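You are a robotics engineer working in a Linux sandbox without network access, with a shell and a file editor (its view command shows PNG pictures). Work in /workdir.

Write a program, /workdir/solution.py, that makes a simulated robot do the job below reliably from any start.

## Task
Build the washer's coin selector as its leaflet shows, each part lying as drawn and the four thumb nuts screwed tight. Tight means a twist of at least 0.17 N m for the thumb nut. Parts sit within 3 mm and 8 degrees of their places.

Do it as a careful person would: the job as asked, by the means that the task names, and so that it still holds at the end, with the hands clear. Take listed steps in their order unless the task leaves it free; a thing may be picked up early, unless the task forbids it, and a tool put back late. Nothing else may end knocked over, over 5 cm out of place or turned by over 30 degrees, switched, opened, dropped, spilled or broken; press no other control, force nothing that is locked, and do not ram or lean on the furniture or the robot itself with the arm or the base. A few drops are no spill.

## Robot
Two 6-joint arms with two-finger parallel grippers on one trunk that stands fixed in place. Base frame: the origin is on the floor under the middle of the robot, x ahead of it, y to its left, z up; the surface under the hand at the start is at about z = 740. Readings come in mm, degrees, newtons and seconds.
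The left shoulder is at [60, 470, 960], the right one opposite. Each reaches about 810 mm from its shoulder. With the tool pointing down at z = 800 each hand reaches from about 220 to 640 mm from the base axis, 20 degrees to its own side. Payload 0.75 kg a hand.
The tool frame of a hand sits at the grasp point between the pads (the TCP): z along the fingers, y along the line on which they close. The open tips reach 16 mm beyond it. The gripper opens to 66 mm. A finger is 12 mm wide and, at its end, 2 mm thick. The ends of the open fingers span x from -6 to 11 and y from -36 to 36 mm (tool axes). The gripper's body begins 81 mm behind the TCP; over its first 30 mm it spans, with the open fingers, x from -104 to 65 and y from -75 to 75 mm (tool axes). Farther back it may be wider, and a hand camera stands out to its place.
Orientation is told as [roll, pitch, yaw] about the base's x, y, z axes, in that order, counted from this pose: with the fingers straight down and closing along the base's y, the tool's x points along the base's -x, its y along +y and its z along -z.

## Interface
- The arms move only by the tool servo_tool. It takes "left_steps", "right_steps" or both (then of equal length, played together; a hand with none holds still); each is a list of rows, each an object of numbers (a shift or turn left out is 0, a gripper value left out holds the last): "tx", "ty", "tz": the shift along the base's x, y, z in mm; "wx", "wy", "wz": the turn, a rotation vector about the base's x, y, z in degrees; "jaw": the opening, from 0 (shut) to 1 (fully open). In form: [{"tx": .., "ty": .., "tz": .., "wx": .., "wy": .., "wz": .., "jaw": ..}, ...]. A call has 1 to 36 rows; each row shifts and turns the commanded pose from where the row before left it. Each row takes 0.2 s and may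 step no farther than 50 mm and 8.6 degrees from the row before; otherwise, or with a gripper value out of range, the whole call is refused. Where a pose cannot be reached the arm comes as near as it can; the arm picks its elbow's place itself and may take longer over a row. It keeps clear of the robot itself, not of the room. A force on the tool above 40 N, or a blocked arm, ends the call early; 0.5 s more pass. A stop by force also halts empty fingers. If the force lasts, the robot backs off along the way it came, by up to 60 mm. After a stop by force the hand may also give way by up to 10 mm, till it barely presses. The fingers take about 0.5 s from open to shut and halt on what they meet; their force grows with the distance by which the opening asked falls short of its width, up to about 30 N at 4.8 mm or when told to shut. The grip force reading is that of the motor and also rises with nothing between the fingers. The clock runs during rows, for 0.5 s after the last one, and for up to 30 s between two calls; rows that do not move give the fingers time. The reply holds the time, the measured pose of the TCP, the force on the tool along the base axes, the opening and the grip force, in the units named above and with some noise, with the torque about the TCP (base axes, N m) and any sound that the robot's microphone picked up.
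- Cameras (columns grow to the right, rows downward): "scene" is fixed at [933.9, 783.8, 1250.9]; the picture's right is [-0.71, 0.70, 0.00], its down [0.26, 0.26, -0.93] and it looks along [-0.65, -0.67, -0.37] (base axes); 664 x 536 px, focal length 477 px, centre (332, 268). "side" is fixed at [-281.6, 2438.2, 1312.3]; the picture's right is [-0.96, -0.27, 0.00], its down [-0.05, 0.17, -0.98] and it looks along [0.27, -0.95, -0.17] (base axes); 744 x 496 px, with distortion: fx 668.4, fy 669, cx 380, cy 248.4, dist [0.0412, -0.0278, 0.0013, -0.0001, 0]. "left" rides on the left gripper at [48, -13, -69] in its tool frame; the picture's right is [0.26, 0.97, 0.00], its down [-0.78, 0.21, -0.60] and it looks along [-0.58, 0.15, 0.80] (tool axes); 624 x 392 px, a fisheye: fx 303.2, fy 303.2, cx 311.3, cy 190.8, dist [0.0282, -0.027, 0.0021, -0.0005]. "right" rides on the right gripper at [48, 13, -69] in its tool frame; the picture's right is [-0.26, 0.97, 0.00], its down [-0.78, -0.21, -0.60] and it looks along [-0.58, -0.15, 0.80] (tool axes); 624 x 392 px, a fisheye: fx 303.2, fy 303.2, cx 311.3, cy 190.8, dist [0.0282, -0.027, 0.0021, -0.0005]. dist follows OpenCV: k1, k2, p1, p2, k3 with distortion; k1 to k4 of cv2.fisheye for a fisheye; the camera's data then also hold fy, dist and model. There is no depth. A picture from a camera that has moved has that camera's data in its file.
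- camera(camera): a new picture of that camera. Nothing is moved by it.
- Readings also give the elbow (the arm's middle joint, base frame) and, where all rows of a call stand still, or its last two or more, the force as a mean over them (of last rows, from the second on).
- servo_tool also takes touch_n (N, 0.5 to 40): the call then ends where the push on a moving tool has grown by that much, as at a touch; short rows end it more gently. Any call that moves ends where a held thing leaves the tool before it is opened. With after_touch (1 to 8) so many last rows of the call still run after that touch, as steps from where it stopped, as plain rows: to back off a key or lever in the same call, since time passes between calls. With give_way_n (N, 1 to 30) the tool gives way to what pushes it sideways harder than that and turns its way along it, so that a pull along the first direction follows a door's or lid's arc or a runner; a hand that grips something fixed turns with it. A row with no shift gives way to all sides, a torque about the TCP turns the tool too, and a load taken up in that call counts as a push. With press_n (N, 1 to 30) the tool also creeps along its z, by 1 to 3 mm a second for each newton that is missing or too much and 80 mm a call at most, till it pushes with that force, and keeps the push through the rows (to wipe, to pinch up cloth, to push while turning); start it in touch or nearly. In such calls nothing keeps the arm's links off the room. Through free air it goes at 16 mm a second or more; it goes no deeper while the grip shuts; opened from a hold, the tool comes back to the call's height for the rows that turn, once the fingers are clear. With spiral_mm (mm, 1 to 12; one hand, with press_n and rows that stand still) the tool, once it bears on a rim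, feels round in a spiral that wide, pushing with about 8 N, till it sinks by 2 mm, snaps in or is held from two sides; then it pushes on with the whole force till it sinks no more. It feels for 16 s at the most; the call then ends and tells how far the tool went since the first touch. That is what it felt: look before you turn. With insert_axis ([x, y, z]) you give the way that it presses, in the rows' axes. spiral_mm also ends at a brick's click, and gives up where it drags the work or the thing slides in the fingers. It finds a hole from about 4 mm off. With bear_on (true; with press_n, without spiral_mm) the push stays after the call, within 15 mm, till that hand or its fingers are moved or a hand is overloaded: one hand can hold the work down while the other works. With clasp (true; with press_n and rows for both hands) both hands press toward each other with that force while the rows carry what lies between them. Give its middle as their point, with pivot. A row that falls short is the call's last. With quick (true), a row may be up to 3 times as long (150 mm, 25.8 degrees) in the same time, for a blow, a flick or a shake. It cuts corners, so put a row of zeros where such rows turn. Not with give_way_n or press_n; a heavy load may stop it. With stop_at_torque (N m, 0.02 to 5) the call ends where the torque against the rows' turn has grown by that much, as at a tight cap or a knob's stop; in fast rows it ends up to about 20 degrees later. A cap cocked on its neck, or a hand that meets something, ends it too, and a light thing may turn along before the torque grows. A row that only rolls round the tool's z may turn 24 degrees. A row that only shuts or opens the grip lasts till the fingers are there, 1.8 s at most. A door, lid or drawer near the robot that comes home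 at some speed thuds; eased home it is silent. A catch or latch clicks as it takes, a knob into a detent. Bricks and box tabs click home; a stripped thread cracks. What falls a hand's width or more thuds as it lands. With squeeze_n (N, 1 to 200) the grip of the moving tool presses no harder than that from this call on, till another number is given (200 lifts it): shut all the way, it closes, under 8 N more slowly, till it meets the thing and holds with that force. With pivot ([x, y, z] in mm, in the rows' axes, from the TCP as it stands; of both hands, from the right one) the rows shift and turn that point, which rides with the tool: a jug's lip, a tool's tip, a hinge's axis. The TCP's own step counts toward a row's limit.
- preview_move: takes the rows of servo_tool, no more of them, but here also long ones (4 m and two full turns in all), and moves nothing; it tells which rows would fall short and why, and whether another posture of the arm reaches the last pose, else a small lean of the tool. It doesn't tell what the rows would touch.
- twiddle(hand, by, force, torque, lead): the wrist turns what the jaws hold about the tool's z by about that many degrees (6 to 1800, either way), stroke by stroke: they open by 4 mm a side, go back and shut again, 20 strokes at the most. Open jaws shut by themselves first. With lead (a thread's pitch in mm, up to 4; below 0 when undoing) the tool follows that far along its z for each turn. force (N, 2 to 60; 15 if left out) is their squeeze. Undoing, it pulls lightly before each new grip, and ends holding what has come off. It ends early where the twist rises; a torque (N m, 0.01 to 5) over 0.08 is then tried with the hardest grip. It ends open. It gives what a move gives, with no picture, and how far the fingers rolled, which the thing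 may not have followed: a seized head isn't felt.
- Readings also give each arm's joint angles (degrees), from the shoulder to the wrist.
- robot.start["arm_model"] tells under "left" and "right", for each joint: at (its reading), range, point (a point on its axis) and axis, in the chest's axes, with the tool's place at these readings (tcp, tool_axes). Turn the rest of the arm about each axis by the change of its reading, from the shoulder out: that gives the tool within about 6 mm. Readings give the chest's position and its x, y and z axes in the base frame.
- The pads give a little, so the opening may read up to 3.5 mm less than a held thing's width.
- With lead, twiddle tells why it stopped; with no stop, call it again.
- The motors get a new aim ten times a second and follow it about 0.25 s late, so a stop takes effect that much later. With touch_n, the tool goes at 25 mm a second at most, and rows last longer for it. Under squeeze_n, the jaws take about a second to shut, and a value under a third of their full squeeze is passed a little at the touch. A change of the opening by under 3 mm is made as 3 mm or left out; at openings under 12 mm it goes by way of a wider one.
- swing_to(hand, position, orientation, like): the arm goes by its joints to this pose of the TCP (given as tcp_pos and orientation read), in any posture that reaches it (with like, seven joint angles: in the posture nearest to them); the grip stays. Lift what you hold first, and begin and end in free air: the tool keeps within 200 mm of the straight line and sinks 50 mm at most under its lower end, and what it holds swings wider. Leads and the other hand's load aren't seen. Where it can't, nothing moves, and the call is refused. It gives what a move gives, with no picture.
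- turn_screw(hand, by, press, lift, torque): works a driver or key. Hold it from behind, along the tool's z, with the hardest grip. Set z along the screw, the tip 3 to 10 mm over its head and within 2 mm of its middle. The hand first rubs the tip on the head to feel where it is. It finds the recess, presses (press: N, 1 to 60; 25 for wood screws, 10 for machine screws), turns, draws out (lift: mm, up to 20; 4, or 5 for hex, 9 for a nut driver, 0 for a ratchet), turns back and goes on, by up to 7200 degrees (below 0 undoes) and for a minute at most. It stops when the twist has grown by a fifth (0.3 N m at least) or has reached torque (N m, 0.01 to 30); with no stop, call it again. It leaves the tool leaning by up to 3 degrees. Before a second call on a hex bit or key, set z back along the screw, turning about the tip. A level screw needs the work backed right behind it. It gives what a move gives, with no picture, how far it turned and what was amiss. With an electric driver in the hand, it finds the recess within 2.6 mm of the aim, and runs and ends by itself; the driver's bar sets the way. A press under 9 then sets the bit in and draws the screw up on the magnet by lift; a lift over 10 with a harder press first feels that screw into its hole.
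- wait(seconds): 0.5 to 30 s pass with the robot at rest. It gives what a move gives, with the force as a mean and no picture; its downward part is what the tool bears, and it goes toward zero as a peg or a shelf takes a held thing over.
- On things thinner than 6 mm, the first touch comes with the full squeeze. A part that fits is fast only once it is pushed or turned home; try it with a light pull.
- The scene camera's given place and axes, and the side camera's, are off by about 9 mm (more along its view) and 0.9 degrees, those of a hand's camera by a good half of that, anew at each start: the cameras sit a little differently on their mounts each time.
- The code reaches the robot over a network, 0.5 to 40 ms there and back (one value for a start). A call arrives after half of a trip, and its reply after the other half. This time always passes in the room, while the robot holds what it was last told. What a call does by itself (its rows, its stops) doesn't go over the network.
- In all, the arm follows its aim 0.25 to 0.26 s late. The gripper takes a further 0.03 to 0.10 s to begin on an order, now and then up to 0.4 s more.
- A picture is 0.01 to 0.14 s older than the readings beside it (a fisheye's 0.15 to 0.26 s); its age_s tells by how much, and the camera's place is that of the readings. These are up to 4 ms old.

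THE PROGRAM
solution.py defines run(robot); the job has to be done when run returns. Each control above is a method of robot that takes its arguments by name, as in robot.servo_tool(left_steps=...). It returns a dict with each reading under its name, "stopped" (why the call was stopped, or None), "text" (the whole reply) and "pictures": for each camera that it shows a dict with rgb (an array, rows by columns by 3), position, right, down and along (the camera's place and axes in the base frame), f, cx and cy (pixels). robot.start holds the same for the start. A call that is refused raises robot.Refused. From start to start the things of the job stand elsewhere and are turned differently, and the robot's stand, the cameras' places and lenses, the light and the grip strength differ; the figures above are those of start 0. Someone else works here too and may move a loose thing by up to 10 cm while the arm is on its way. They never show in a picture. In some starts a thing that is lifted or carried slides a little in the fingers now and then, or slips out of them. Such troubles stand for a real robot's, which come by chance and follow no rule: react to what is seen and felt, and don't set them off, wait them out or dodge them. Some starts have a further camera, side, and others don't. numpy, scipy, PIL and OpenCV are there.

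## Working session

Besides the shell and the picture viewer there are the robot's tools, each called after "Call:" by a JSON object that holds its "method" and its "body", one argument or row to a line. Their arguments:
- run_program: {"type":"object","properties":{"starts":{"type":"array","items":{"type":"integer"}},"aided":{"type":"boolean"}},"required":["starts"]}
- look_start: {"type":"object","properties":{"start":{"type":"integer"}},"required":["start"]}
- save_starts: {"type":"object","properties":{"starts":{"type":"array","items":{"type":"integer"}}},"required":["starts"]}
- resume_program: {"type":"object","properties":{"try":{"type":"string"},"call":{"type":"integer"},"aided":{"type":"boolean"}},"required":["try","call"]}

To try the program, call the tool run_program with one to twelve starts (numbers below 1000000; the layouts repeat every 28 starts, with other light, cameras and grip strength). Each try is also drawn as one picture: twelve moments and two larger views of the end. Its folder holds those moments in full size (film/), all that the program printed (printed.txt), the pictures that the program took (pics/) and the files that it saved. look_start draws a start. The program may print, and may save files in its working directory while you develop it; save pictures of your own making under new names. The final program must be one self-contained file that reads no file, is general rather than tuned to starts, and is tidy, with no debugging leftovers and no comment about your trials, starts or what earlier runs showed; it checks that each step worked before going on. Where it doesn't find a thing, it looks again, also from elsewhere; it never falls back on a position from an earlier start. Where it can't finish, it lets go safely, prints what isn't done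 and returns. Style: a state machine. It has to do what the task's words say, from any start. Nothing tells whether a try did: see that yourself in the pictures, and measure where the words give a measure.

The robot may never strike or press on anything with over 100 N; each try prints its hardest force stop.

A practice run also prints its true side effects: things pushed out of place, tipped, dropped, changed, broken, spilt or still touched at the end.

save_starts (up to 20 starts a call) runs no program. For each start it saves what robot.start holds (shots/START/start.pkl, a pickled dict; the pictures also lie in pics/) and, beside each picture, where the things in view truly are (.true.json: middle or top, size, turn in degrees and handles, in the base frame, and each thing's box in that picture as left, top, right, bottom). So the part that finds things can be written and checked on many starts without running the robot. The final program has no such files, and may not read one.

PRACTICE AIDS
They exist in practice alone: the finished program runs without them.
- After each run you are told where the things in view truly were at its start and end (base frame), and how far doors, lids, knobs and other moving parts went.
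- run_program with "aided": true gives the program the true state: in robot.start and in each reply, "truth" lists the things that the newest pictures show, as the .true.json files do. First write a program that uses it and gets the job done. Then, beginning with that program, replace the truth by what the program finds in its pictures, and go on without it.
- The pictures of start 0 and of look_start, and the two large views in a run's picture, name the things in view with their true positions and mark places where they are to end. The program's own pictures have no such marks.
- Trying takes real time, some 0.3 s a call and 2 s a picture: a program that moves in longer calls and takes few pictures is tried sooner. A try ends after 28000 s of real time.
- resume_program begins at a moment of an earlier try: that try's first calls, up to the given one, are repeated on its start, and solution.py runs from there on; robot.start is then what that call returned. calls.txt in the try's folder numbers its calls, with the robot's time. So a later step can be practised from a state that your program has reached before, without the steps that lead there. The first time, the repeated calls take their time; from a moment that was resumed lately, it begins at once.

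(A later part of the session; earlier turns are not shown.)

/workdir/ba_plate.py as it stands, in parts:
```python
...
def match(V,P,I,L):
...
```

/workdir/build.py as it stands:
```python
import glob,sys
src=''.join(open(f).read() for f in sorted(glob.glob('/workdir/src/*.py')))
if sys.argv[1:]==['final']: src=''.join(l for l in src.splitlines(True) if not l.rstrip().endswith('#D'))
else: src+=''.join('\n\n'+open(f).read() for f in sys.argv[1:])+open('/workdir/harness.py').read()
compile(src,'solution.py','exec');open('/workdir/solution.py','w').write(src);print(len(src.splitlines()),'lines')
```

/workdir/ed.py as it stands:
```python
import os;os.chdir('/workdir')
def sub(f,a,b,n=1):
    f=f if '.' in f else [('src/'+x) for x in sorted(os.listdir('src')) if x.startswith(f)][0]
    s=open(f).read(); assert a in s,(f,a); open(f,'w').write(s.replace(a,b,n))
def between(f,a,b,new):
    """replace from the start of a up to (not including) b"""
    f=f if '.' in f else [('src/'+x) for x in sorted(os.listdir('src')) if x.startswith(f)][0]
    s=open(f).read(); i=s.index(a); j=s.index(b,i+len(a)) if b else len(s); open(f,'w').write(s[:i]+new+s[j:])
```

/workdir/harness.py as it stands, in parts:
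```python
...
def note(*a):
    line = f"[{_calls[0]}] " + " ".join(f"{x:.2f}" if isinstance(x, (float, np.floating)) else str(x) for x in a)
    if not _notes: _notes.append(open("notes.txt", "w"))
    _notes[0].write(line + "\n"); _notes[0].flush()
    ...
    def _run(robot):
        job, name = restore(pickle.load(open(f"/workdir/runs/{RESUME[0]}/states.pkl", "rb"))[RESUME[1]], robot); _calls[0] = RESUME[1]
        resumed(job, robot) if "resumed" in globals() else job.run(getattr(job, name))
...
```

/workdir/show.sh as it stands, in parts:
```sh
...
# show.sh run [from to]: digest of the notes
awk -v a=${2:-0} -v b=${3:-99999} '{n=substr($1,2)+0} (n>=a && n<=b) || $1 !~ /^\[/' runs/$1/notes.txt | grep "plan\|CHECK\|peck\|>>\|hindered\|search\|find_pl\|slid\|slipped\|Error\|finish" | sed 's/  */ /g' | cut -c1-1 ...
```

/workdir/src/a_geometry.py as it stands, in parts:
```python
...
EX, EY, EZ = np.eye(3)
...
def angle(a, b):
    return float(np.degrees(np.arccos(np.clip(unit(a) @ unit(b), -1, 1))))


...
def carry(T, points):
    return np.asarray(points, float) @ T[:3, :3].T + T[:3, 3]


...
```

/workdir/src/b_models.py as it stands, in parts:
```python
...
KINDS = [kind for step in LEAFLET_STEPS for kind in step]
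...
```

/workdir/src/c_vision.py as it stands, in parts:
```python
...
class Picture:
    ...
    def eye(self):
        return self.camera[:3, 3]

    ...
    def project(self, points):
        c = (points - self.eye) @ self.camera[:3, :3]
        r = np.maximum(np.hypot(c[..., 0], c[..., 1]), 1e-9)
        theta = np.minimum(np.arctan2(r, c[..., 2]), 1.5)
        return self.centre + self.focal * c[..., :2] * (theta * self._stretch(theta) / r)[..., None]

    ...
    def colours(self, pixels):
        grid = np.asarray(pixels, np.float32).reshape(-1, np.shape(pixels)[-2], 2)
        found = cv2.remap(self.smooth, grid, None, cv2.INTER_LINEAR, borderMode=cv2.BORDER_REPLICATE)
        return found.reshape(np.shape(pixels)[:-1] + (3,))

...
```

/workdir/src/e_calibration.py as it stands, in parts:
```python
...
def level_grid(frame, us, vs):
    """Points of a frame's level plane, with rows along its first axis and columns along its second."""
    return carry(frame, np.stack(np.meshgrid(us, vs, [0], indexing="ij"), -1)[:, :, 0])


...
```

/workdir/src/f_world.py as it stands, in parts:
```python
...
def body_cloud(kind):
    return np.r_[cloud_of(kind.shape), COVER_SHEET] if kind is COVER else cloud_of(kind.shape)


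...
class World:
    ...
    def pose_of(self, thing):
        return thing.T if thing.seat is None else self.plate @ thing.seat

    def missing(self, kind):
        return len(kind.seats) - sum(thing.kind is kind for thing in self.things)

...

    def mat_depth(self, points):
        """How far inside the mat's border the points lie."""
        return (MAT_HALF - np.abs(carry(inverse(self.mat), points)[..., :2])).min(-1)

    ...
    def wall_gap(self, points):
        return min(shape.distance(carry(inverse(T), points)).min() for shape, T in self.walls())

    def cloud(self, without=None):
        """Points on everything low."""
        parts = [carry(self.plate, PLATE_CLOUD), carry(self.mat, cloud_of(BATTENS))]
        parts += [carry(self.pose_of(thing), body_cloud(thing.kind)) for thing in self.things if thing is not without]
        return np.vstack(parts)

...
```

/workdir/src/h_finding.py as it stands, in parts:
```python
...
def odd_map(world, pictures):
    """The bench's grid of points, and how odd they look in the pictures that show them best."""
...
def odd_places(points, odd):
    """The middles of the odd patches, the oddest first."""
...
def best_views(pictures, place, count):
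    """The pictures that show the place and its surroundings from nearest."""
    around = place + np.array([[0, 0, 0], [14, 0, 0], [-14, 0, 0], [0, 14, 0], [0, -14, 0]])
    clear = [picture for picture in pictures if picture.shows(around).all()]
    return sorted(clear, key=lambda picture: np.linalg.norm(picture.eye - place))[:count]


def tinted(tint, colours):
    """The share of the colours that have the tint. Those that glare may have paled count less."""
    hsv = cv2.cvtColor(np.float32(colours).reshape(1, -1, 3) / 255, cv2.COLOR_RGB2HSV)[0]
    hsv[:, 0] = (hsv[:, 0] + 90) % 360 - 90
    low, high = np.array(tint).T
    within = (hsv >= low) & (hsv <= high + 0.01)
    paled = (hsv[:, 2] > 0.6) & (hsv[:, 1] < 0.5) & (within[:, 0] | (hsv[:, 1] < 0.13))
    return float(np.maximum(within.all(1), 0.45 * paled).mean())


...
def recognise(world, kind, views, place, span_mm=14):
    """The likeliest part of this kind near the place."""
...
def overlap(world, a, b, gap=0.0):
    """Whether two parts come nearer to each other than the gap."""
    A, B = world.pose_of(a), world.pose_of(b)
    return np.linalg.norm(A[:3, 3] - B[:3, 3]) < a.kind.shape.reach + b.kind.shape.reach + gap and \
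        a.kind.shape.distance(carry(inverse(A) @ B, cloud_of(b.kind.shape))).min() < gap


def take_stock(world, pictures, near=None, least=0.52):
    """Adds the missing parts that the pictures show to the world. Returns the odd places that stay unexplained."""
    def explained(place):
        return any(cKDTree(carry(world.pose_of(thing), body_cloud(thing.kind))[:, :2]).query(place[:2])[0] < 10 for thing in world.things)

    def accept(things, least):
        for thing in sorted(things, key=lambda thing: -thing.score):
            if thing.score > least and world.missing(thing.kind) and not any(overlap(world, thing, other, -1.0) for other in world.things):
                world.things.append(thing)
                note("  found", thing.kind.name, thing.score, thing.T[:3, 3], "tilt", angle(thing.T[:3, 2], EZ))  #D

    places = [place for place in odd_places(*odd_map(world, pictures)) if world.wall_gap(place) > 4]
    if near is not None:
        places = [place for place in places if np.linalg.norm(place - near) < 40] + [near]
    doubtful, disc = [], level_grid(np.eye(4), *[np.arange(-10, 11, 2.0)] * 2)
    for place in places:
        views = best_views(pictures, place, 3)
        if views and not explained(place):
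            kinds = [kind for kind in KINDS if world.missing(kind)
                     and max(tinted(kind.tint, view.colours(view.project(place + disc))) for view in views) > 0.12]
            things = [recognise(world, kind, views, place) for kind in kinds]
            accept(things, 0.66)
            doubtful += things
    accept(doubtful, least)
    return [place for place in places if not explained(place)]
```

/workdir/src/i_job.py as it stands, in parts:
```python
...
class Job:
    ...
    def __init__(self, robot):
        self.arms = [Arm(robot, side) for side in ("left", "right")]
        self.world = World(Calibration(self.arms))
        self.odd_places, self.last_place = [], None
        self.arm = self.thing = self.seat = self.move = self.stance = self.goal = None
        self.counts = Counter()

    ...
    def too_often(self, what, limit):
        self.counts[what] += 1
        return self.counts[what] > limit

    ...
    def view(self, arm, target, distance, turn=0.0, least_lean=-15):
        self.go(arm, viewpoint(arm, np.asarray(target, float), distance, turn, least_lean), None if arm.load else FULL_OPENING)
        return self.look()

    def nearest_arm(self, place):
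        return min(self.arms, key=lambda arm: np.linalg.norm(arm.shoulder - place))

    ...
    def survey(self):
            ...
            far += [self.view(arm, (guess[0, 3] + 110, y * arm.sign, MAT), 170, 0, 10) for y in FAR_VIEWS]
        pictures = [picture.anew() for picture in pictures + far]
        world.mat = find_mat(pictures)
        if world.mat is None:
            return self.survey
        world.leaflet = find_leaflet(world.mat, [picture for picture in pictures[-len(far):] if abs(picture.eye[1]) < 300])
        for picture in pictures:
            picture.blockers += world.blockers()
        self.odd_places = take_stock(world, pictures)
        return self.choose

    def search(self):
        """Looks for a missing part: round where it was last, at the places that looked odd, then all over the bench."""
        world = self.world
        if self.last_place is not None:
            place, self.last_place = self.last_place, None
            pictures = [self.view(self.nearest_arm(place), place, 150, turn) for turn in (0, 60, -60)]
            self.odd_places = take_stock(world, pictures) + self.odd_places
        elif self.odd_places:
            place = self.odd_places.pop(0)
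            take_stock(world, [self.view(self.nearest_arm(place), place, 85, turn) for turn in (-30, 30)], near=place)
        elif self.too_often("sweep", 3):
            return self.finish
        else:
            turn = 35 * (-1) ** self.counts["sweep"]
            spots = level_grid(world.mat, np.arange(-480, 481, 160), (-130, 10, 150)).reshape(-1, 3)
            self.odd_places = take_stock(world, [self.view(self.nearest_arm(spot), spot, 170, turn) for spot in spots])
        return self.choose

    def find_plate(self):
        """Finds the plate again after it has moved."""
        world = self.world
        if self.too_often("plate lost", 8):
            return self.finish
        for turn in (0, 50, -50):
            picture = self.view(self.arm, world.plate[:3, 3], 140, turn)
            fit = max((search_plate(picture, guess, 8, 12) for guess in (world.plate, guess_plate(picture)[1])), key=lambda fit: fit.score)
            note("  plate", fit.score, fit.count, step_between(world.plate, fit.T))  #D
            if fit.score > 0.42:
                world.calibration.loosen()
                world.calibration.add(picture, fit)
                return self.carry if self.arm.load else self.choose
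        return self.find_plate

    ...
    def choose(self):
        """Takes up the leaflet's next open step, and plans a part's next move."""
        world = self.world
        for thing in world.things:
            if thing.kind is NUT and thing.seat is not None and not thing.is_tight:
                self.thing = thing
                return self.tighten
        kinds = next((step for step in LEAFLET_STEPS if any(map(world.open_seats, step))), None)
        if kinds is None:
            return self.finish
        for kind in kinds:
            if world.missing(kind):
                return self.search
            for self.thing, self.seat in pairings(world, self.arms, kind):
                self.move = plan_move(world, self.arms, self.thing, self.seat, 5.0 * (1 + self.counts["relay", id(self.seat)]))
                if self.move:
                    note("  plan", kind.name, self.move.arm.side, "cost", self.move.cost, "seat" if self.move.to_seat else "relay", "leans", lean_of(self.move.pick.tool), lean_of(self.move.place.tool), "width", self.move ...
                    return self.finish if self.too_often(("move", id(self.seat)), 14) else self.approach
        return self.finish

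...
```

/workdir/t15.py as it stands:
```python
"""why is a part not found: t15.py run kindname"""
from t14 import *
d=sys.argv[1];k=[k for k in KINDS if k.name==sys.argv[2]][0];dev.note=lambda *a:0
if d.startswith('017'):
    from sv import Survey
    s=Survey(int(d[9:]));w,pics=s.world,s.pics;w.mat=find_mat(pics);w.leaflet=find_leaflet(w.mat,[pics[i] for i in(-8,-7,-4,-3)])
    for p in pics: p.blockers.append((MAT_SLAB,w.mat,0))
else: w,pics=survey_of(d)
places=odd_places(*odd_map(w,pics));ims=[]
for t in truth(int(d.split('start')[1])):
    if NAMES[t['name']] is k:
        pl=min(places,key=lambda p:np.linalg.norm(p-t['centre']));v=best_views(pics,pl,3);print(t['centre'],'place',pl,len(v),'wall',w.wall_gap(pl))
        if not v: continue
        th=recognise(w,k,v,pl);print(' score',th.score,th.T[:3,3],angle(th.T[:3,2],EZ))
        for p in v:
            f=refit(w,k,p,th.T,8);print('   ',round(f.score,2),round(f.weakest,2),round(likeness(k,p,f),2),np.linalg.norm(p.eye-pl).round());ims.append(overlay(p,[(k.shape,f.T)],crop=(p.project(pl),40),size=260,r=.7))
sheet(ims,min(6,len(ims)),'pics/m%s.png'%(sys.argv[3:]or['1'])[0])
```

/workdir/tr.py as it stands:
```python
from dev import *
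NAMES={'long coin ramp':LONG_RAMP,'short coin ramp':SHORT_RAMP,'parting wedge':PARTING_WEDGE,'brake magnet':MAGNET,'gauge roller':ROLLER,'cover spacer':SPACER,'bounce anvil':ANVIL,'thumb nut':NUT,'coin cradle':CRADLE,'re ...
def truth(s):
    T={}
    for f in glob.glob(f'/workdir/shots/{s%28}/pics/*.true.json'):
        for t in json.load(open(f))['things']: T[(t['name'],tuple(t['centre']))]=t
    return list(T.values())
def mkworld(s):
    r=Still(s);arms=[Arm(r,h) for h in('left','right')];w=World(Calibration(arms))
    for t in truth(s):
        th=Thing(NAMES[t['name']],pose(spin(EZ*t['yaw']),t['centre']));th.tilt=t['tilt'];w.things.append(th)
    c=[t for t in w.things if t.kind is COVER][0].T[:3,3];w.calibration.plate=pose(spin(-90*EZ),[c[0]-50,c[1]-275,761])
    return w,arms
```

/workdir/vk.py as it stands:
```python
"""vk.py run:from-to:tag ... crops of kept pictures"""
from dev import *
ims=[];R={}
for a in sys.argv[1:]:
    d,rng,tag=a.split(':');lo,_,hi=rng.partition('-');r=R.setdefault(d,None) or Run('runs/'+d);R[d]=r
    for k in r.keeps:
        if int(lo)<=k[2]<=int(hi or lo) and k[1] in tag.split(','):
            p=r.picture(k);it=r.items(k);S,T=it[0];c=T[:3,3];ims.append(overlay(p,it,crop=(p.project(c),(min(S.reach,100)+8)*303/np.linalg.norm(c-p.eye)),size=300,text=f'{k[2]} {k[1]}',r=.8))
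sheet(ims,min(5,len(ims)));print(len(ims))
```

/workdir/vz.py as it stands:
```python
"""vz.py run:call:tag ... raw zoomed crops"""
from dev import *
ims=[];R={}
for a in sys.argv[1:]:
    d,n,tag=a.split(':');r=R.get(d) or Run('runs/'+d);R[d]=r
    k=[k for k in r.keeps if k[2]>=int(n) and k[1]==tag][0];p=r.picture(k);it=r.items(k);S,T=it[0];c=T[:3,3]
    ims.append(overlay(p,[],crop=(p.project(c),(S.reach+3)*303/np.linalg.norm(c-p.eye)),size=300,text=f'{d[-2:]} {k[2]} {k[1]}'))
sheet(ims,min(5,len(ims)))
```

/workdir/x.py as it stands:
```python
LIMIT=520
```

View /workdir/pics/m1.png

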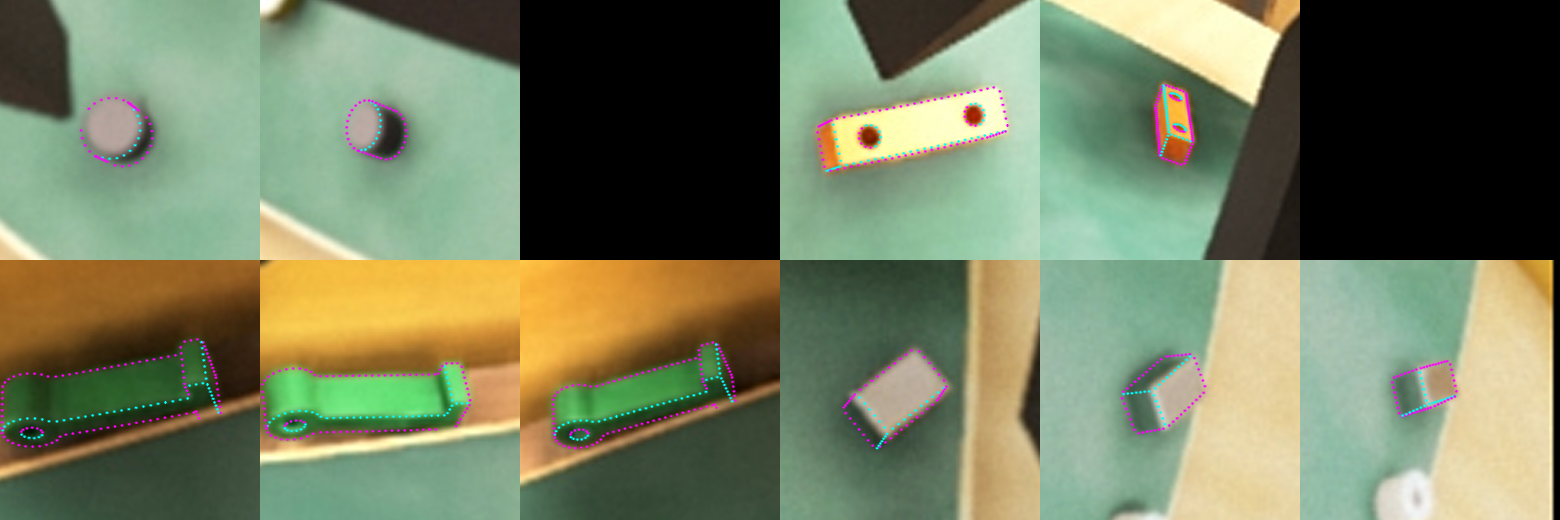

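```bash
cd /workdir; python3 - <<'E'
from ed import *
sub('h','(within[:, 0] | (hsv[:, 1] < 0.13))','(within[:, 0] | (hsv[:, 1] < 0.13) | (hsv[:, 2] > 0.97))')
between('h','def take_stock(',None,'''def take_stock(world, pictures, near=None):
    """Adds the missing parts that the pictures show to the world. Returns the finds that are too doubtful for that."""
    def accept(things, least):
        for thing in sorted(things, key=lambda thing: -thing.score):
            if thing.score > least and world.missing(thing.kind) and not any(overlap(world, thing, other, -1.0) for other in world.things):
                world.things.append(thing)
                note("  found", thing.kind.name, thing.score, thing.T[:3, 3], "tilt", angle(thing.T[:3, 2], EZ))  #D

    places = [place for place in odd_places(*odd_map(world, pictures)) if world.wall_gap(place) > 4]
    if near is not None:
        places = [place for place in places if 8 < np.linalg.norm(place - near) < 40] + [near]
    finds, disc = [], level_grid(np.eye(4), *[np.arange(-10, 11, 2.0)] * 2)
    for place in places:
        views = best_views(pictures, place, 3)
        if views and not world.explains(place):
            kinds = [kind for kind in KINDS if world.missing(kind)
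                     and max(tinted(kind.tint, view.colours(view.project(place + disc))) for view in views) > 0.12]
            things = [recognise(world, kind, views, place) for kind in kinds]
            accept(things, 0.66)
            finds += things
    accept(finds, 0.53 if near is None else 0.47)
    return [thing for thing in finds if thing.score > 0.25 and thing not in world.things]
''')
sub('f','''    def mat_depth(''','''    def explains(self, place):
        """Whether a known part lies at this place."""
        clouds = (carry(self.pose_of(thing), body_cloud(thing.kind)) for thing in self.things)
        return any(np.linalg.norm(cloud[:, :2] - place[:2], axis=1).min() < 10 for cloud in clouds)

    def mat_depth(''')
sub('i','self.odd_places, self.last_place = [], None','self.leads, self.last_place = [], None')
sub('i','self.odd_places = take_stock(world, pictures)\n','self.leads = take_stock(world, pictures)\n')
between('i','    def search(self)','    def find_plate','''    def search(self):
        """Looks for a missing part: round where it was last, closely at doubtful finds, then all over the bench."""
        world = self.world
        self.leads = [lead for lead in self.leads if world.missing(lead.kind) and not world.explains(lead.T[:3, 3])]
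        if self.last_place is not None:
            place, self.last_place = self.last_place, None
            self.leads += take_stock(world, [self.view(self.nearest_arm(place), place, 150, turn) for turn in (0, 60, -60)])
        elif self.leads:
            place = max(self.leads, key=lambda lead: lead.score).T[:3, 3]
            take_stock(world, [self.view(self.nearest_arm(place), place, 85, turn) for turn in (-30, 30)], near=place)
            self.leads = [lead for lead in self.leads if np.linalg.norm(lead.T[:3, 3] - place) > 25]
        elif self.too_often("sweep", 3):
            return self.finish
        else:
            turn = 35 * (-1) ** self.counts["sweep"]
            spots = level_grid(world.mat, np.arange(-480, 481, 160), (-130, 10, 150)).reshape(-1, 3)
            self.leads = take_stock(world, [self.view(self.nearest_arm(spot), spot, 170, turn) for spot in spots])
        return self.choose

''')
E
python3 t14.py 017 019;echo "LIMIT=720" > x.py; python3 build.py x.py
```

```text
017_start0: 18 odd 38 12s MISSING [] anvil 0.57 d[-0.  0. -1.] T1/0
017_start1: 18 odd 42 19s MISSING [] cradle 0.60 d[-9. -2. -3.] T90/90 | anvil 0.57 d[-10.  -0.   2.] T7/0
017_start14: 17 odd 42 17s MISSING ['spacer'] anvil 0.59 d[-6. -3. -0.] T0/0 | lever 0.54 d[-7. -4. -2.] T94/90
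017_start18: 18 odd 30 10s MISSING [] anvil 0.59 d[-4.  2.  1.] T0/0
017_start2: 18 odd 31 13s MISSING [] anvil 0.55 d[-3. -2.  0.] T0/0
017_start22: 17 odd 43 20s MISSING ['lever'] cover 0.60 d[-9.  1. -2.] T0/0
017_start4: 17 odd 57 14s MISSING ['spacer'] cover 0.54 d[-1. -3.  0.] T0/0
017_start9: 18 odd 33 14s MISSING [] anvil 0.58 d[ 1. -1.  1.] T0/0 | roller 0.55 d[ 1. -0. -2.] T90/90
019_start13: 18 odd 50 20s MISSING [] magnet 0.60 d[ 1.  0. -0.] T1/0 | cover 0.60 d[-2.  0.  0.] T1/0 | anvil 0.53 d[0. 1. 0.] T1/0
019_start16: 18 odd 37 14s MISSING [] cover 0.59 d[-9.  2. -1.] T1/0 | lever 0.58 d[-7.  1. -1.] T0/0 | anvil 0.55 d[-8.  1.  0.] T1/0
019_start27: 16 odd 34 10s MISSING ['anvil', 'magnet'] 
2083 lines
```

Call:
{"method": "run_program", "body": {
  "starts": [13,16,27,5,19]
}}

```text
start 13: the program ran to its end; ended at 1166 s after 720 calls; force stops 1, the hardest at 40 N; side effects: none; picture: runs/020_start13/film.png
truly, at the start (base frame, mm): long coin ramp middle [335.0, -52.0, 758.0], turned -114.0 degrees; short coin ramp middle [604.0, -297.0, 758.0], turned -115.0 degrees; parting wedge middle [582.0, -110.0, 758.0], turned -175.0 degrees; brake magnet middle [387.0, -57.0, 758.0], turned 52.0 degrees; gauge roller middle [479.0, -380.0, 758.0], turned -22.0 degrees; bounce anvil middle [524.0, -375.0, 758.0], turned 44.0 degrees; coin cradle middle [643.0, -174.0, 747.0], turned 10.0 degrees; return lever middle [409.0, -300.0, 758.0], turned -170.0 degrees; counting switch middle [403.0, -177.0, 758.0], turned 15.0 degrees; selector cover middle [540.0, 325.0, 776.0], turned -90.0 degrees; cover spacer middle [607.0, 118.0, 759.0], turned -146.0 degrees; cover spacer middle [318.0, 243.0, 759.0], turned -27.0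 degrees; cover spacer middle [427.0, 324.0, 759.0], turned -146.0 degrees; cover spacer middle [329.0, 458.0, 759.0], turned 102.0 degrees; thumb nut middle [308.0, 126.0, 757.0], turned -122.0 degrees; thumb nut middle [365.0, 19.0, 757.0], turned -143.0 degrees
truly, at the end (base frame, mm): long coin ramp middle [513.0, 84.0, 768.0], turned -104.0 degrees; short coin ramp middle [473.0, 12.0, 768.0], turned -72.0 degrees; parting wedge middle [438.0, 50.0, 768.0], turned -90.0 degrees; brake magnet middle [538.0, 44.0, 768.0], turned 84.0 degrees; gauge roller middle [514.0, 17.0, 768.0], turned 127.0 degrees; bounce anvil middle [496.0, -32.0, 768.0], turned 90.0 degrees; coin cradle middle [471.0, 74.0, 768.0], turned -90.0 degrees; return lever middle [477.0, 138.0, 768.0], turned -90.0 degrees; counting switch middle [440.0, 4.0, 768.0], turned -91.0 degrees; selector cover middle [484.0, 51.0, 788.0], turned 90.0 degrees; cover spacer middle [537.0, 133.0, 769.0], turned -84.0 degrees; cover spacer middle [537.0, -33.0, 769.0], turned 147.0 degrees; cover spacer middle [432.0, -32.0, 769.0], turned -86.0 degrees; cover spacer middle [432.0, 134.0, 769.0], turned 97.0 degrees; thumb nut middle [308.0, 126.0, 757.0], turned -122.0 degrees; thumb nut middle [365.0, 19.0, 757.0], turned -143.0 degrees
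MB 460 calls 720 real 1669 cpu 72

start 16: the program ran to its end; ended at 806 s after 495 calls; force stops 0; side effects: none; picture: runs/020_start16/film.png
truly, at the start (base frame, mm): long coin ramp middle [612.0, 81.0, 758.0], turned 140.0 degrees; short coin ramp middle [445.0, -313.0, 758.0], turned -100.0 degrees; parting wedge middle [638.0, -125.0, 747.0], turned -16.0 degrees; brake magnet middle [536.0, -201.0, 758.0], turned 104.0 degrees; gauge roller middle [450.0, -253.0, 758.0], turned 106.0 degrees; bounce anvil middle [359.0, -282.0, 758.0], turned -32.0 degrees; coin cradle middle [353.0, 182.0, 758.0], turned 74.0 degrees; return lever middle [502.0, -364.0, 758.0], turned -7.0 degrees; counting switch middle [525.0, -102.0, 758.0], turned -148.0 degrees; selector cover middle [540.0, 325.0, 776.0], turned -90.0 degrees; cover spacer middle [597.0, -43.0, 759.0], turned 153.0 degrees; cover spacer middle [395.0, 95.0, 759.0], turned -60.0 degrees; cover spacer middle [296.0, 372.0, 759.0], turned -38.0 degrees; cover spacer middle [365.0, 472.0, 759.0], turned -78.0 degrees; thumb nut middle [416.0, 215.0, 757.0], turned 78.0 degrees; thumb nut middle [319.0, 103.0, 757.0], turned -27.0 degrees
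truly, at the end (base frame, mm): long coin ramp middle [512.0, 84.0, 768.0], turned 76.0 degrees; short coin ramp middle [473.0, 12.0, 768.0], turned 108.0 degrees; parting wedge middle [438.0, 50.0, 768.0], turned -91.0 degrees; brake magnet middle [538.0, 44.0, 768.0], turned -87.0 degrees; gauge roller middle [514.0, 16.0, 768.0], turned -161.0 degrees; bounce anvil middle [497.0, -32.0, 768.0], turned 90.0 degrees; coin cradle middle [353.0, 182.0, 758.0], turned 74.0 degrees; return lever middle [502.0, -364.0, 758.0], turned -7.0 degrees; counting switch middle [440.0, 3.0, 768.0], turned -90.0 degrees; selector cover middle [540.0, 325.0, 776.0], turned -90.0 degrees; cover spacer middle [597.0, -43.0, 759.0], turned 153.0 degrees; cover spacer middle [395.0, 95.0, 759.0], turned -60.0 degrees; cover spacer middle [296.0, 372.0, 759.0], turned -38.0 degrees; cover spacer middle [365.0, 472.0, 759.0], turned -77.0 degrees; thumb nut middle [416.0, 215.0, 757.0], turned 78.0 degrees; thumb nut middle [319.0, 103.0, 757.0], turned -27.0 degrees
Not done: lever not fitted, cradle not fitted, spacer not fitted, spacer not fitted, spacer not fitted, spacer not fitted, cover not fitted, nut not fitted, nut not fitted, nut not fitted, nut not fitted
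MB 459 calls 495 real 1046 cpu 56

start 27: the program ran to its end; ended at 780 s after 531 calls; force stops 0; side effects: none; picture: runs/020_start27/film.png
truly, at the start (base frame, mm): long coin ramp middle [396.0, -207.0, 758.0], turned -164.0 degrees; short coin ramp middle [521.0, -389.0, 758.0], turned -32.0 degrees; parting wedge middle [602.0, -231.0, 747.0], turned 23.0 degrees; brake magnet middle [274.0, -98.0, 758.0], turned 48.0 degrees; gauge roller middle [382.0, -412.0, 758.0], turned 34.0 degrees; bounce anvil middle [429.0, -403.0, 758.0], turned -87.0 degrees; coin cradle middle [536.0, 136.0, 758.0], turned 16.0 degrees; return lever middle [321.0, -342.0, 758.0], turned -7.0 degrees; counting switch middle [552.0, -60.0, 758.0], turned 137.0 degrees; selector cover middle [490.0, 275.0, 776.0], turned -90.0 degrees; cover spacer middle [276.0, 104.0, 759.0], turned -80.0 degrees; cover spacer middle [341.0, 48.0, 759.0], turned 52.0 degrees; cover spacer middle [580.0, 314.0, 748.0], turned 81.0 degrees; cover spacer middle [278.0, 336.0, 759.0], turned -150.0 degrees; thumb nut middle [307.0, -24.0, 757.0], turned 89.0 degrees; thumb nut middle [333.0, 150.0, 757.0], turned 86.0 degrees
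truly, at the end (base frame, mm): long coin ramp middle [463.0, 33.0, 768.0], turned 76.0 degrees; short coin ramp middle [423.0, -39.0, 768.0], turned 108.0 degrees; parting wedge middle [388.0, 0.0, 768.0], turned -89.0 degrees; brake magnet middle [488.0, -6.0, 768.0], turned -100.0 degrees; gauge roller middle [465.0, -34.0, 768.0], turned -102.0 degrees; bounce anvil middle [447.0, -82.0, 768.0], turned -90.0 degrees; coin cradle middle [421.0, 23.0, 768.0], turned -90.0 degrees; return lever middle [426.0, 87.0, 768.0], turned -90.0 degrees; counting switch middle [390.0, -46.0, 768.0], turned -91.0 degrees; selector cover middle [435.0, 0.0, 788.0], turned -90.0 degrees; cover spacer middle [487.0, -83.0, 769.0], turned -61.0 degrees; cover spacer middle [382.0, -83.0, 769.0], turned 139.0 degrees; cover spacer middle [487.0, 83.0, 769.0], turned 26.0 degrees; cover spacer middle [382.0, 83.0, 769.0], turned -142.0 degrees; thumb nut middle [307.0, -24.0, 757.0], turned 89.0 degrees; thumb nut middle [333.0, 150.0, 757.0], turned 86.0 degrees
MB 458 calls 531 real 1152 cpu 33

start 5: the program ran to its end; ended at 1030 s after 720 calls; force stops 2, the hardest at 40 N; side effects: cs cover is still touched; picture: runs/020_start5/film.png
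truly, at the start (base frame, mm): long coin ramp middle [369.0, -147.0, 758.0], turned -145.0 degrees; short coin ramp middle [396.0, -284.0, 758.0], turned 169.0 degrees; parting wedge middle [313.0, 111.0, 758.0], turned 136.0 degrees; brake magnet middle [546.0, -80.0, 758.0], turned -85.0 degrees; gauge roller middle [598.0, -251.0, 758.0], turned -14.0 degrees; bounce anvil middle [569.0, -372.0, 758.0], turned -16.0 degrees; coin cradle middle [634.0, -136.0, 747.0], turned -96.0 degrees; return lever middle [613.0, -328.0, 758.0], turned 96.0 degrees; counting switch middle [472.0, -203.0, 758.0], turned -118.0 degrees; selector cover middle [540.0, 325.0, 776.0], turned -90.0 degrees; cover spacer middle [299.0, -20.0, 759.0], turned -136.0 degrees; cover spacer middle [342.0, 52.0, 759.0], turned 156.0 degrees; cover spacer middle [311.0, 320.0, 759.0], turned 139.0 degrees; cover spacer middle [390.0, 397.0, 759.0], turned -113.0 degrees; thumb nut middle [383.0, 84.0, 757.0], turned 161.0 degrees; thumb nut middle [385.0, 152.0, 757.0], turned 37.0 degrees
truly, at the end (base frame, mm): long coin ramp middle [513.0, 84.0, 768.0], turned -104.0 degrees; short coin ramp middle [474.0, 13.0, 768.0], turned -72.0 degrees; parting wedge middle [438.0, 51.0, 768.0], turned -90.0 degrees; brake magnet middle [539.0, 45.0, 768.0], turned -118.0 degrees; gauge roller middle [515.0, 17.0, 768.0], turned 87.0 degrees; bounce anvil middle [498.0, -31.0, 768.0], turned -91.0 degrees; coin cradle middle [471.0, 74.0, 768.0], turned -90.0 degrees; return lever middle [477.0, 138.0, 768.0], turned -90.0 degrees; counting switch middle [441.0, 5.0, 768.0], turned -90.0 degrees; selector cover middle [485.0, 52.0, 811.0], turned -89.0 degrees; cover spacer middle [432.0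, -32.0, 769.0], turned 14.0 degrees; cover spacer middle [538.0, -32.0, 769.0], turned -157.0 degrees; cover spacer middle [538.0, 134.0, 769.0], turned -119.0 degrees; cover spacer middle [433.0, 134.0, 769.0], turned -113.0 degrees; thumb nut middle [383.0, 84.0, 757.0], turned 161.0 degrees; thumb nut middle [385.0, 152.0, 757.0], turned 37.0 degrees
MB 458 calls 720 real 1702 cpu 62

start 19: the program ran to its end; ended at 1075 s after 706 calls; force stops 0; side effects: none; picture: runs/020_start19/film.png
truly, at the start (base frame, mm): long coin ramp middle [372.0, -182.0, 758.0], turned 46.0 degrees; short coin ramp middle [535.0, -512.0, 758.0], turned 134.0 degrees; parting wedge middle [351.0, -324.0, 758.0], turned -10.0 degrees; brake magnet middle [424.0, -240.0, 758.0], turned -2.0 degrees; gauge roller middle [476.0, -402.0, 758.0], turned -31.0 degrees; bounce anvil middle [593.0, -477.0, 758.0], turned -138.0 degrees; coin cradle middle [649.0, -300.0, 747.0], turned -67.0 degrees; return lever middle [405.0, -467.0, 758.0], turned 140.0 degrees; counting switch middle [304.0, -7.0, 758.0], turned -154.0 degrees; selector cover middle [540.0, 175.0, 776.0], turned -90.0 degrees; cover spacer middle [451.0, 164.0, 759.0], turned -15.0 degrees; cover spacer middle [289.0, 155.0, 759.0], turned -133.0 degrees; cover spacer middle [397.0, 176.0, 759.0], turned -162.0 degrees; cover spacer middle [505.0, 307.0, 759.0], turned -132.0 degrees; thumb nut middle [293.0, 68.0, 757.0], turned 92.0 degrees; thumb nut middle [378.0, -15.0, 757.0], turned -21.0 degrees
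truly, at the end (base frame, mm): long coin ramp middle [513.0, -67.0, 768.0], turned -104.0 degrees; short coin ramp middle [473.0, -138.0, 768.0], turned -72.0 degrees; parting wedge middle [438.0, -100.0, 768.0], turned -91.0 degrees; brake magnet middle [538.0, -106.0, 768.0], turned 68.0 degrees; gauge roller middle [515.0, -134.0, 768.0], turned 128.0 degrees; bounce anvil middle [497.0, -182.0, 768.0], turned -89.0 degrees; coin cradle middle [471.0, -77.0, 768.0], turned -90.0 degrees; return lever middle [477.0, -13.0, 768.0], turned -91.0 degrees; counting switch middle [440.0, -146.0, 768.0], turned -90.0 degrees; selector cover middle [305.0, -180.0, 762.0], turned -91.0 degrees; cover spacer middle [432.0, -17.0, 769.0], turned 113.0 degrees; cover spacer middle [531.0, -172.0, 767.0], turned 29.0 degrees; cover spacer middle [432.0, -183.0, 769.0], turned 88.0 degrees; cover spacer middle [538.0, -17.0, 769.0], turned -35.0 degrees; thumb nut middle [293.0, 68.0, 757.0], turned 92.0 degrees; thumb nut middle [378.0, -15.0, 757.0], turned -21.0 degrees
Not done: cover not fitted, nut not fitted, nut not fitted, nut not fitted, nut not fitted
MB 461 calls 706 real 1491 cpu 60
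```

```bash
cd /workdir; cat > dg.py <<'E'
"""dg.py run_prefix...: compact digest"""
import sys,glob,re,os
import numpy as np
def nums(s): return [float(x) for x in re.findall(r'-?\d+\.?\d*',s)]
for d in [d for a in sys.argv[1:] for d in sorted(glob.glob('/workdir/runs/'+a+'*'))]:
    out=[];last=None
    for l in open(d+'/notes.txt'):
        m=re.match(r'\[(\d+)\] +(.*)',l)
        if not m: out.append('\n'+l.strip()[:150]);continue
        n,t=int(m[1]),m[2]
        if t.startswith('plan'):
            k=re.match(r'plan (.*) (left|right) cost (\S+) (\w+) leans (\S+) (\S+)',t);out.append(f"|{n} {k[1].replace(' ','')[:6]} {k[2][0].upper()}{'>' if k[4]=='relay' else ''}{float(k[5]):.0f}/{float(k[6]):.0f}")
        elif t.startswith('peck'): v=nums(t);out.append(f"p{v[-1]:.0f}")
        elif t.startswith('CHECK'): v=nums(t);out.append(f"C{v[1]:.1f}"[:1]+f"{v[1]:.2f}"[1:]+(f"(z{v[-1]:.0f},xy{np.hypot(v[-2],v[-3]):.0f})" if abs(v[-1])>1.5 or np.hypot(v[-2],v[-3])>1.5 else ''))
        elif t.startswith('slid?'): v=nums(t);out.append('SLID' if v[1]>v[0]+.12 else f's{v[0]:.1f}')
        elif t.startswith('grip'):
            v=nums(t)
            if not -4<v[0]-v[1]<2.5: out.append(f'GRIP{v[0]:.0f}/{v[1]:.0f}')
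        elif t.startswith('seen') and nums(t)[0]<.5: out.append(f'seen{nums(t)[0]:.2f}')
        elif t.startswith('near') and nums(t)[0]<.45: out.append(f'near{nums(t)[0]:.2f}')
        elif t.startswith('>>'): out.append(f'[{n} {t[3:75]}]')
        elif t.startswith('!'): out.append(f'[{n}{t[:100]}]')
        elif t.startswith('== ') and t.split()[1] not in('choose','approach','grasp','carry','insert','check'): out.append(t.split()[1].upper()[:7])
        elif t.startswith(('stop','Trace')): out.append(t[:30])
    s=re.sub(r'\b(\S+)( \1(?= |$))+',lambda m:f"{m[1]}x{len(m[0].split())}",' '.join(out));print(os.path.basename(d),f'({n})',s,'\n')
E
python3 dg.py 020
```

```text
020_start13 (720) SURVEY |71 roller R25/25 p4 C.68 |103 shortr R15/15 p10 p0 C.81 |149 longra L10/10 p3 C.83 SEARCHx10 |265 anvil R15/15 |267 anvil R>40/37 |269 anvil R15/15 |271 anvil R>40/38 |273 anvil R15/15 |275 anvil R>35/45 |277 anvil R15/14 |279 anvil R>40/37 |281 anvil R15/15 |283 anvil R>35/45 |285 anvil R15/14 |287 anvil R>35/45 |289 anvil R15/14 p-3 C.57(z5,xy1) |315 magnet L15/15 p1 C.55 |352 wedge R20/20 p-1 C.66(z4,xy1) |387 switch R10/10 p2 C.54 |413 lever R>1/0 SET_DOW |429 lever L5/5 p3 C.70 |457 cradle R>20/20 SET_DOW |476 cradle L0/0 p-0 C.70 |501 spacer L0/0 p27 C.64 |525 spacer L15/15 p26 C.56 |554 spacer L20/20 SLID p27 C.59 |583 spacer L30/30 [591 swing_to stopped (left hand): the force on the tool passed its limit at ] near0.24 |597 spacer L29/31 |600 spacer L>0/0 SLID SET_DOW |616 spacer L>30/48 SET_DOW |632 spacer R20/20 p22 C.41 |665 cover L10/10 s0.5 p14 C.50 |695 nut L0/0 p7 stop call limit 

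020_start16 (493) SURVEY |71 roller R25/25 p3 C.72 |100 shortr R15/15 p0 C.88 |127 longra L20/20 SLID p4 C.82 SEARCH |163 anvil R15/15 seen0.45 p-2 C.41(z7,xy2) |192 magnet R>0/0 SET_DOW |208 magnet L15/15 p-2 C.53 |232 wedge R>35/21 SET_DOW |252 wedge L0/0 p-1 C.71 |279 switch R10/10 p3 C.77 |309 lever R>1/0 seen0.34 SEARCHx3 |365 lever R>0/0 seen0.33 SEARCHx3 |421 lever R>1/0 seen0.35 SEARCHx3 |477 lever R>0/0 seen0.38 SEARCHx4 FINISH 

020_start19 (704) SURVEY |71 roller R0/0 seen0.07 SEARCH |79 roller R0/0 p3 C.76 |109 shortr R0/0 p3 C.80 |137 longra R10/10 p1 C.59 |163 anvil R10/10 p1 C.54(z4,xy2) |196 magnet R4/5 p2 p3 p4 p3 p2 C.62 |279 wedge R0/0 p-1 C.65(z2,xy1) |299 switch R0/0 p4 C.73 |324 lever R10/11 p1 C.72 |358 cradle R15/14 p3 C.78 |378 spacer L10/10 p25 C.62 |405 spacer R25/25 SLID p32 C.16(z-1,xy2) |435 spacer L30/30 p23 C.57 |465 spacer L>0/0 SET_DOW |484 spacer R0/0 p27 C.56 |509 cover L>30/30 SET_DOW |527 cover R0/0 seen0.42 SEARCHx14 FINISH 

020_start27 (531) SURVEY |71 roller R5/5 p4 C.80 |97 shortr R5/5 p3 C.78 |128 longra R20/20 p0 C.83 |154 anvil R0/0 seen0.07 SEARCHx3 |170 anvil R0/0 p-2 C.44 |199 magnet R14/14 p-2 C.41 |225 wedge R13/5 p-2 C.67(z-2,xy1) |257 switch R20/20 p1 C.74 |283 lever R30/30 SLID SET_DOW |300 lever L0/0 p3 C.73 |330 cradle L0/0 p4 C.73 |366 spacer L0/0 p27 C.59 |392 spacer R5/5 p27 C.61(z3,xy1) |421 spacer L4/4 p26 C.50 |445 spacer R10/10 p25 C.61(z2,xy0) |472 cover L10/10 s0.4 p10 C.57 |505 nut L0/0 p7 C.75(z5,xy2) TIGHTEN 

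020_start5 (720) SURVEY |71 roller R25/25 p4 C.71 |103 shortr R15/16 p1 C.80 |138 longra R>1/0 SET_DOW |154 longra L10/10 p-1 C.76 SEARCHx4 |209 anvil R15/16 SLID s0.5 s0.4 p3 SLID p9 p11 [288 servo_tool stopped in row 4 (right hand): the force on the tool passed i] p8 SLID p9 [322 servo_tool stopped in row 5 (right hand): the force on the tool passed i] p7 SET_DOW |332 anvil R15/15 seen0.41 SEARCH |340 anvil R15/15 seen0.46 near0.44 SLID p4 SLID p1 C.88(z3,xy1) |390 magnet R36/36 SLID p-0 C.39(z-2,xy4) |425 wedge L1/0 p-1 C.69 |452 switch R10/10 p-0 C.54 |488 lever R>8/5 SET_DOW |504 lever L0/0 p3 C.65 |535 cradle R>30/14 SET_DOW |556 cradle L0/0 p-1 C.76 |590 spacer L0/0 p28 C.62(z2,xy1) |622 spacer R0/0 p25 C.68 |646 spacer L5/5 p27 C.56 |673 spacer R20/20 p25 C.39 |700 cover L10/10 stop call limit 
```

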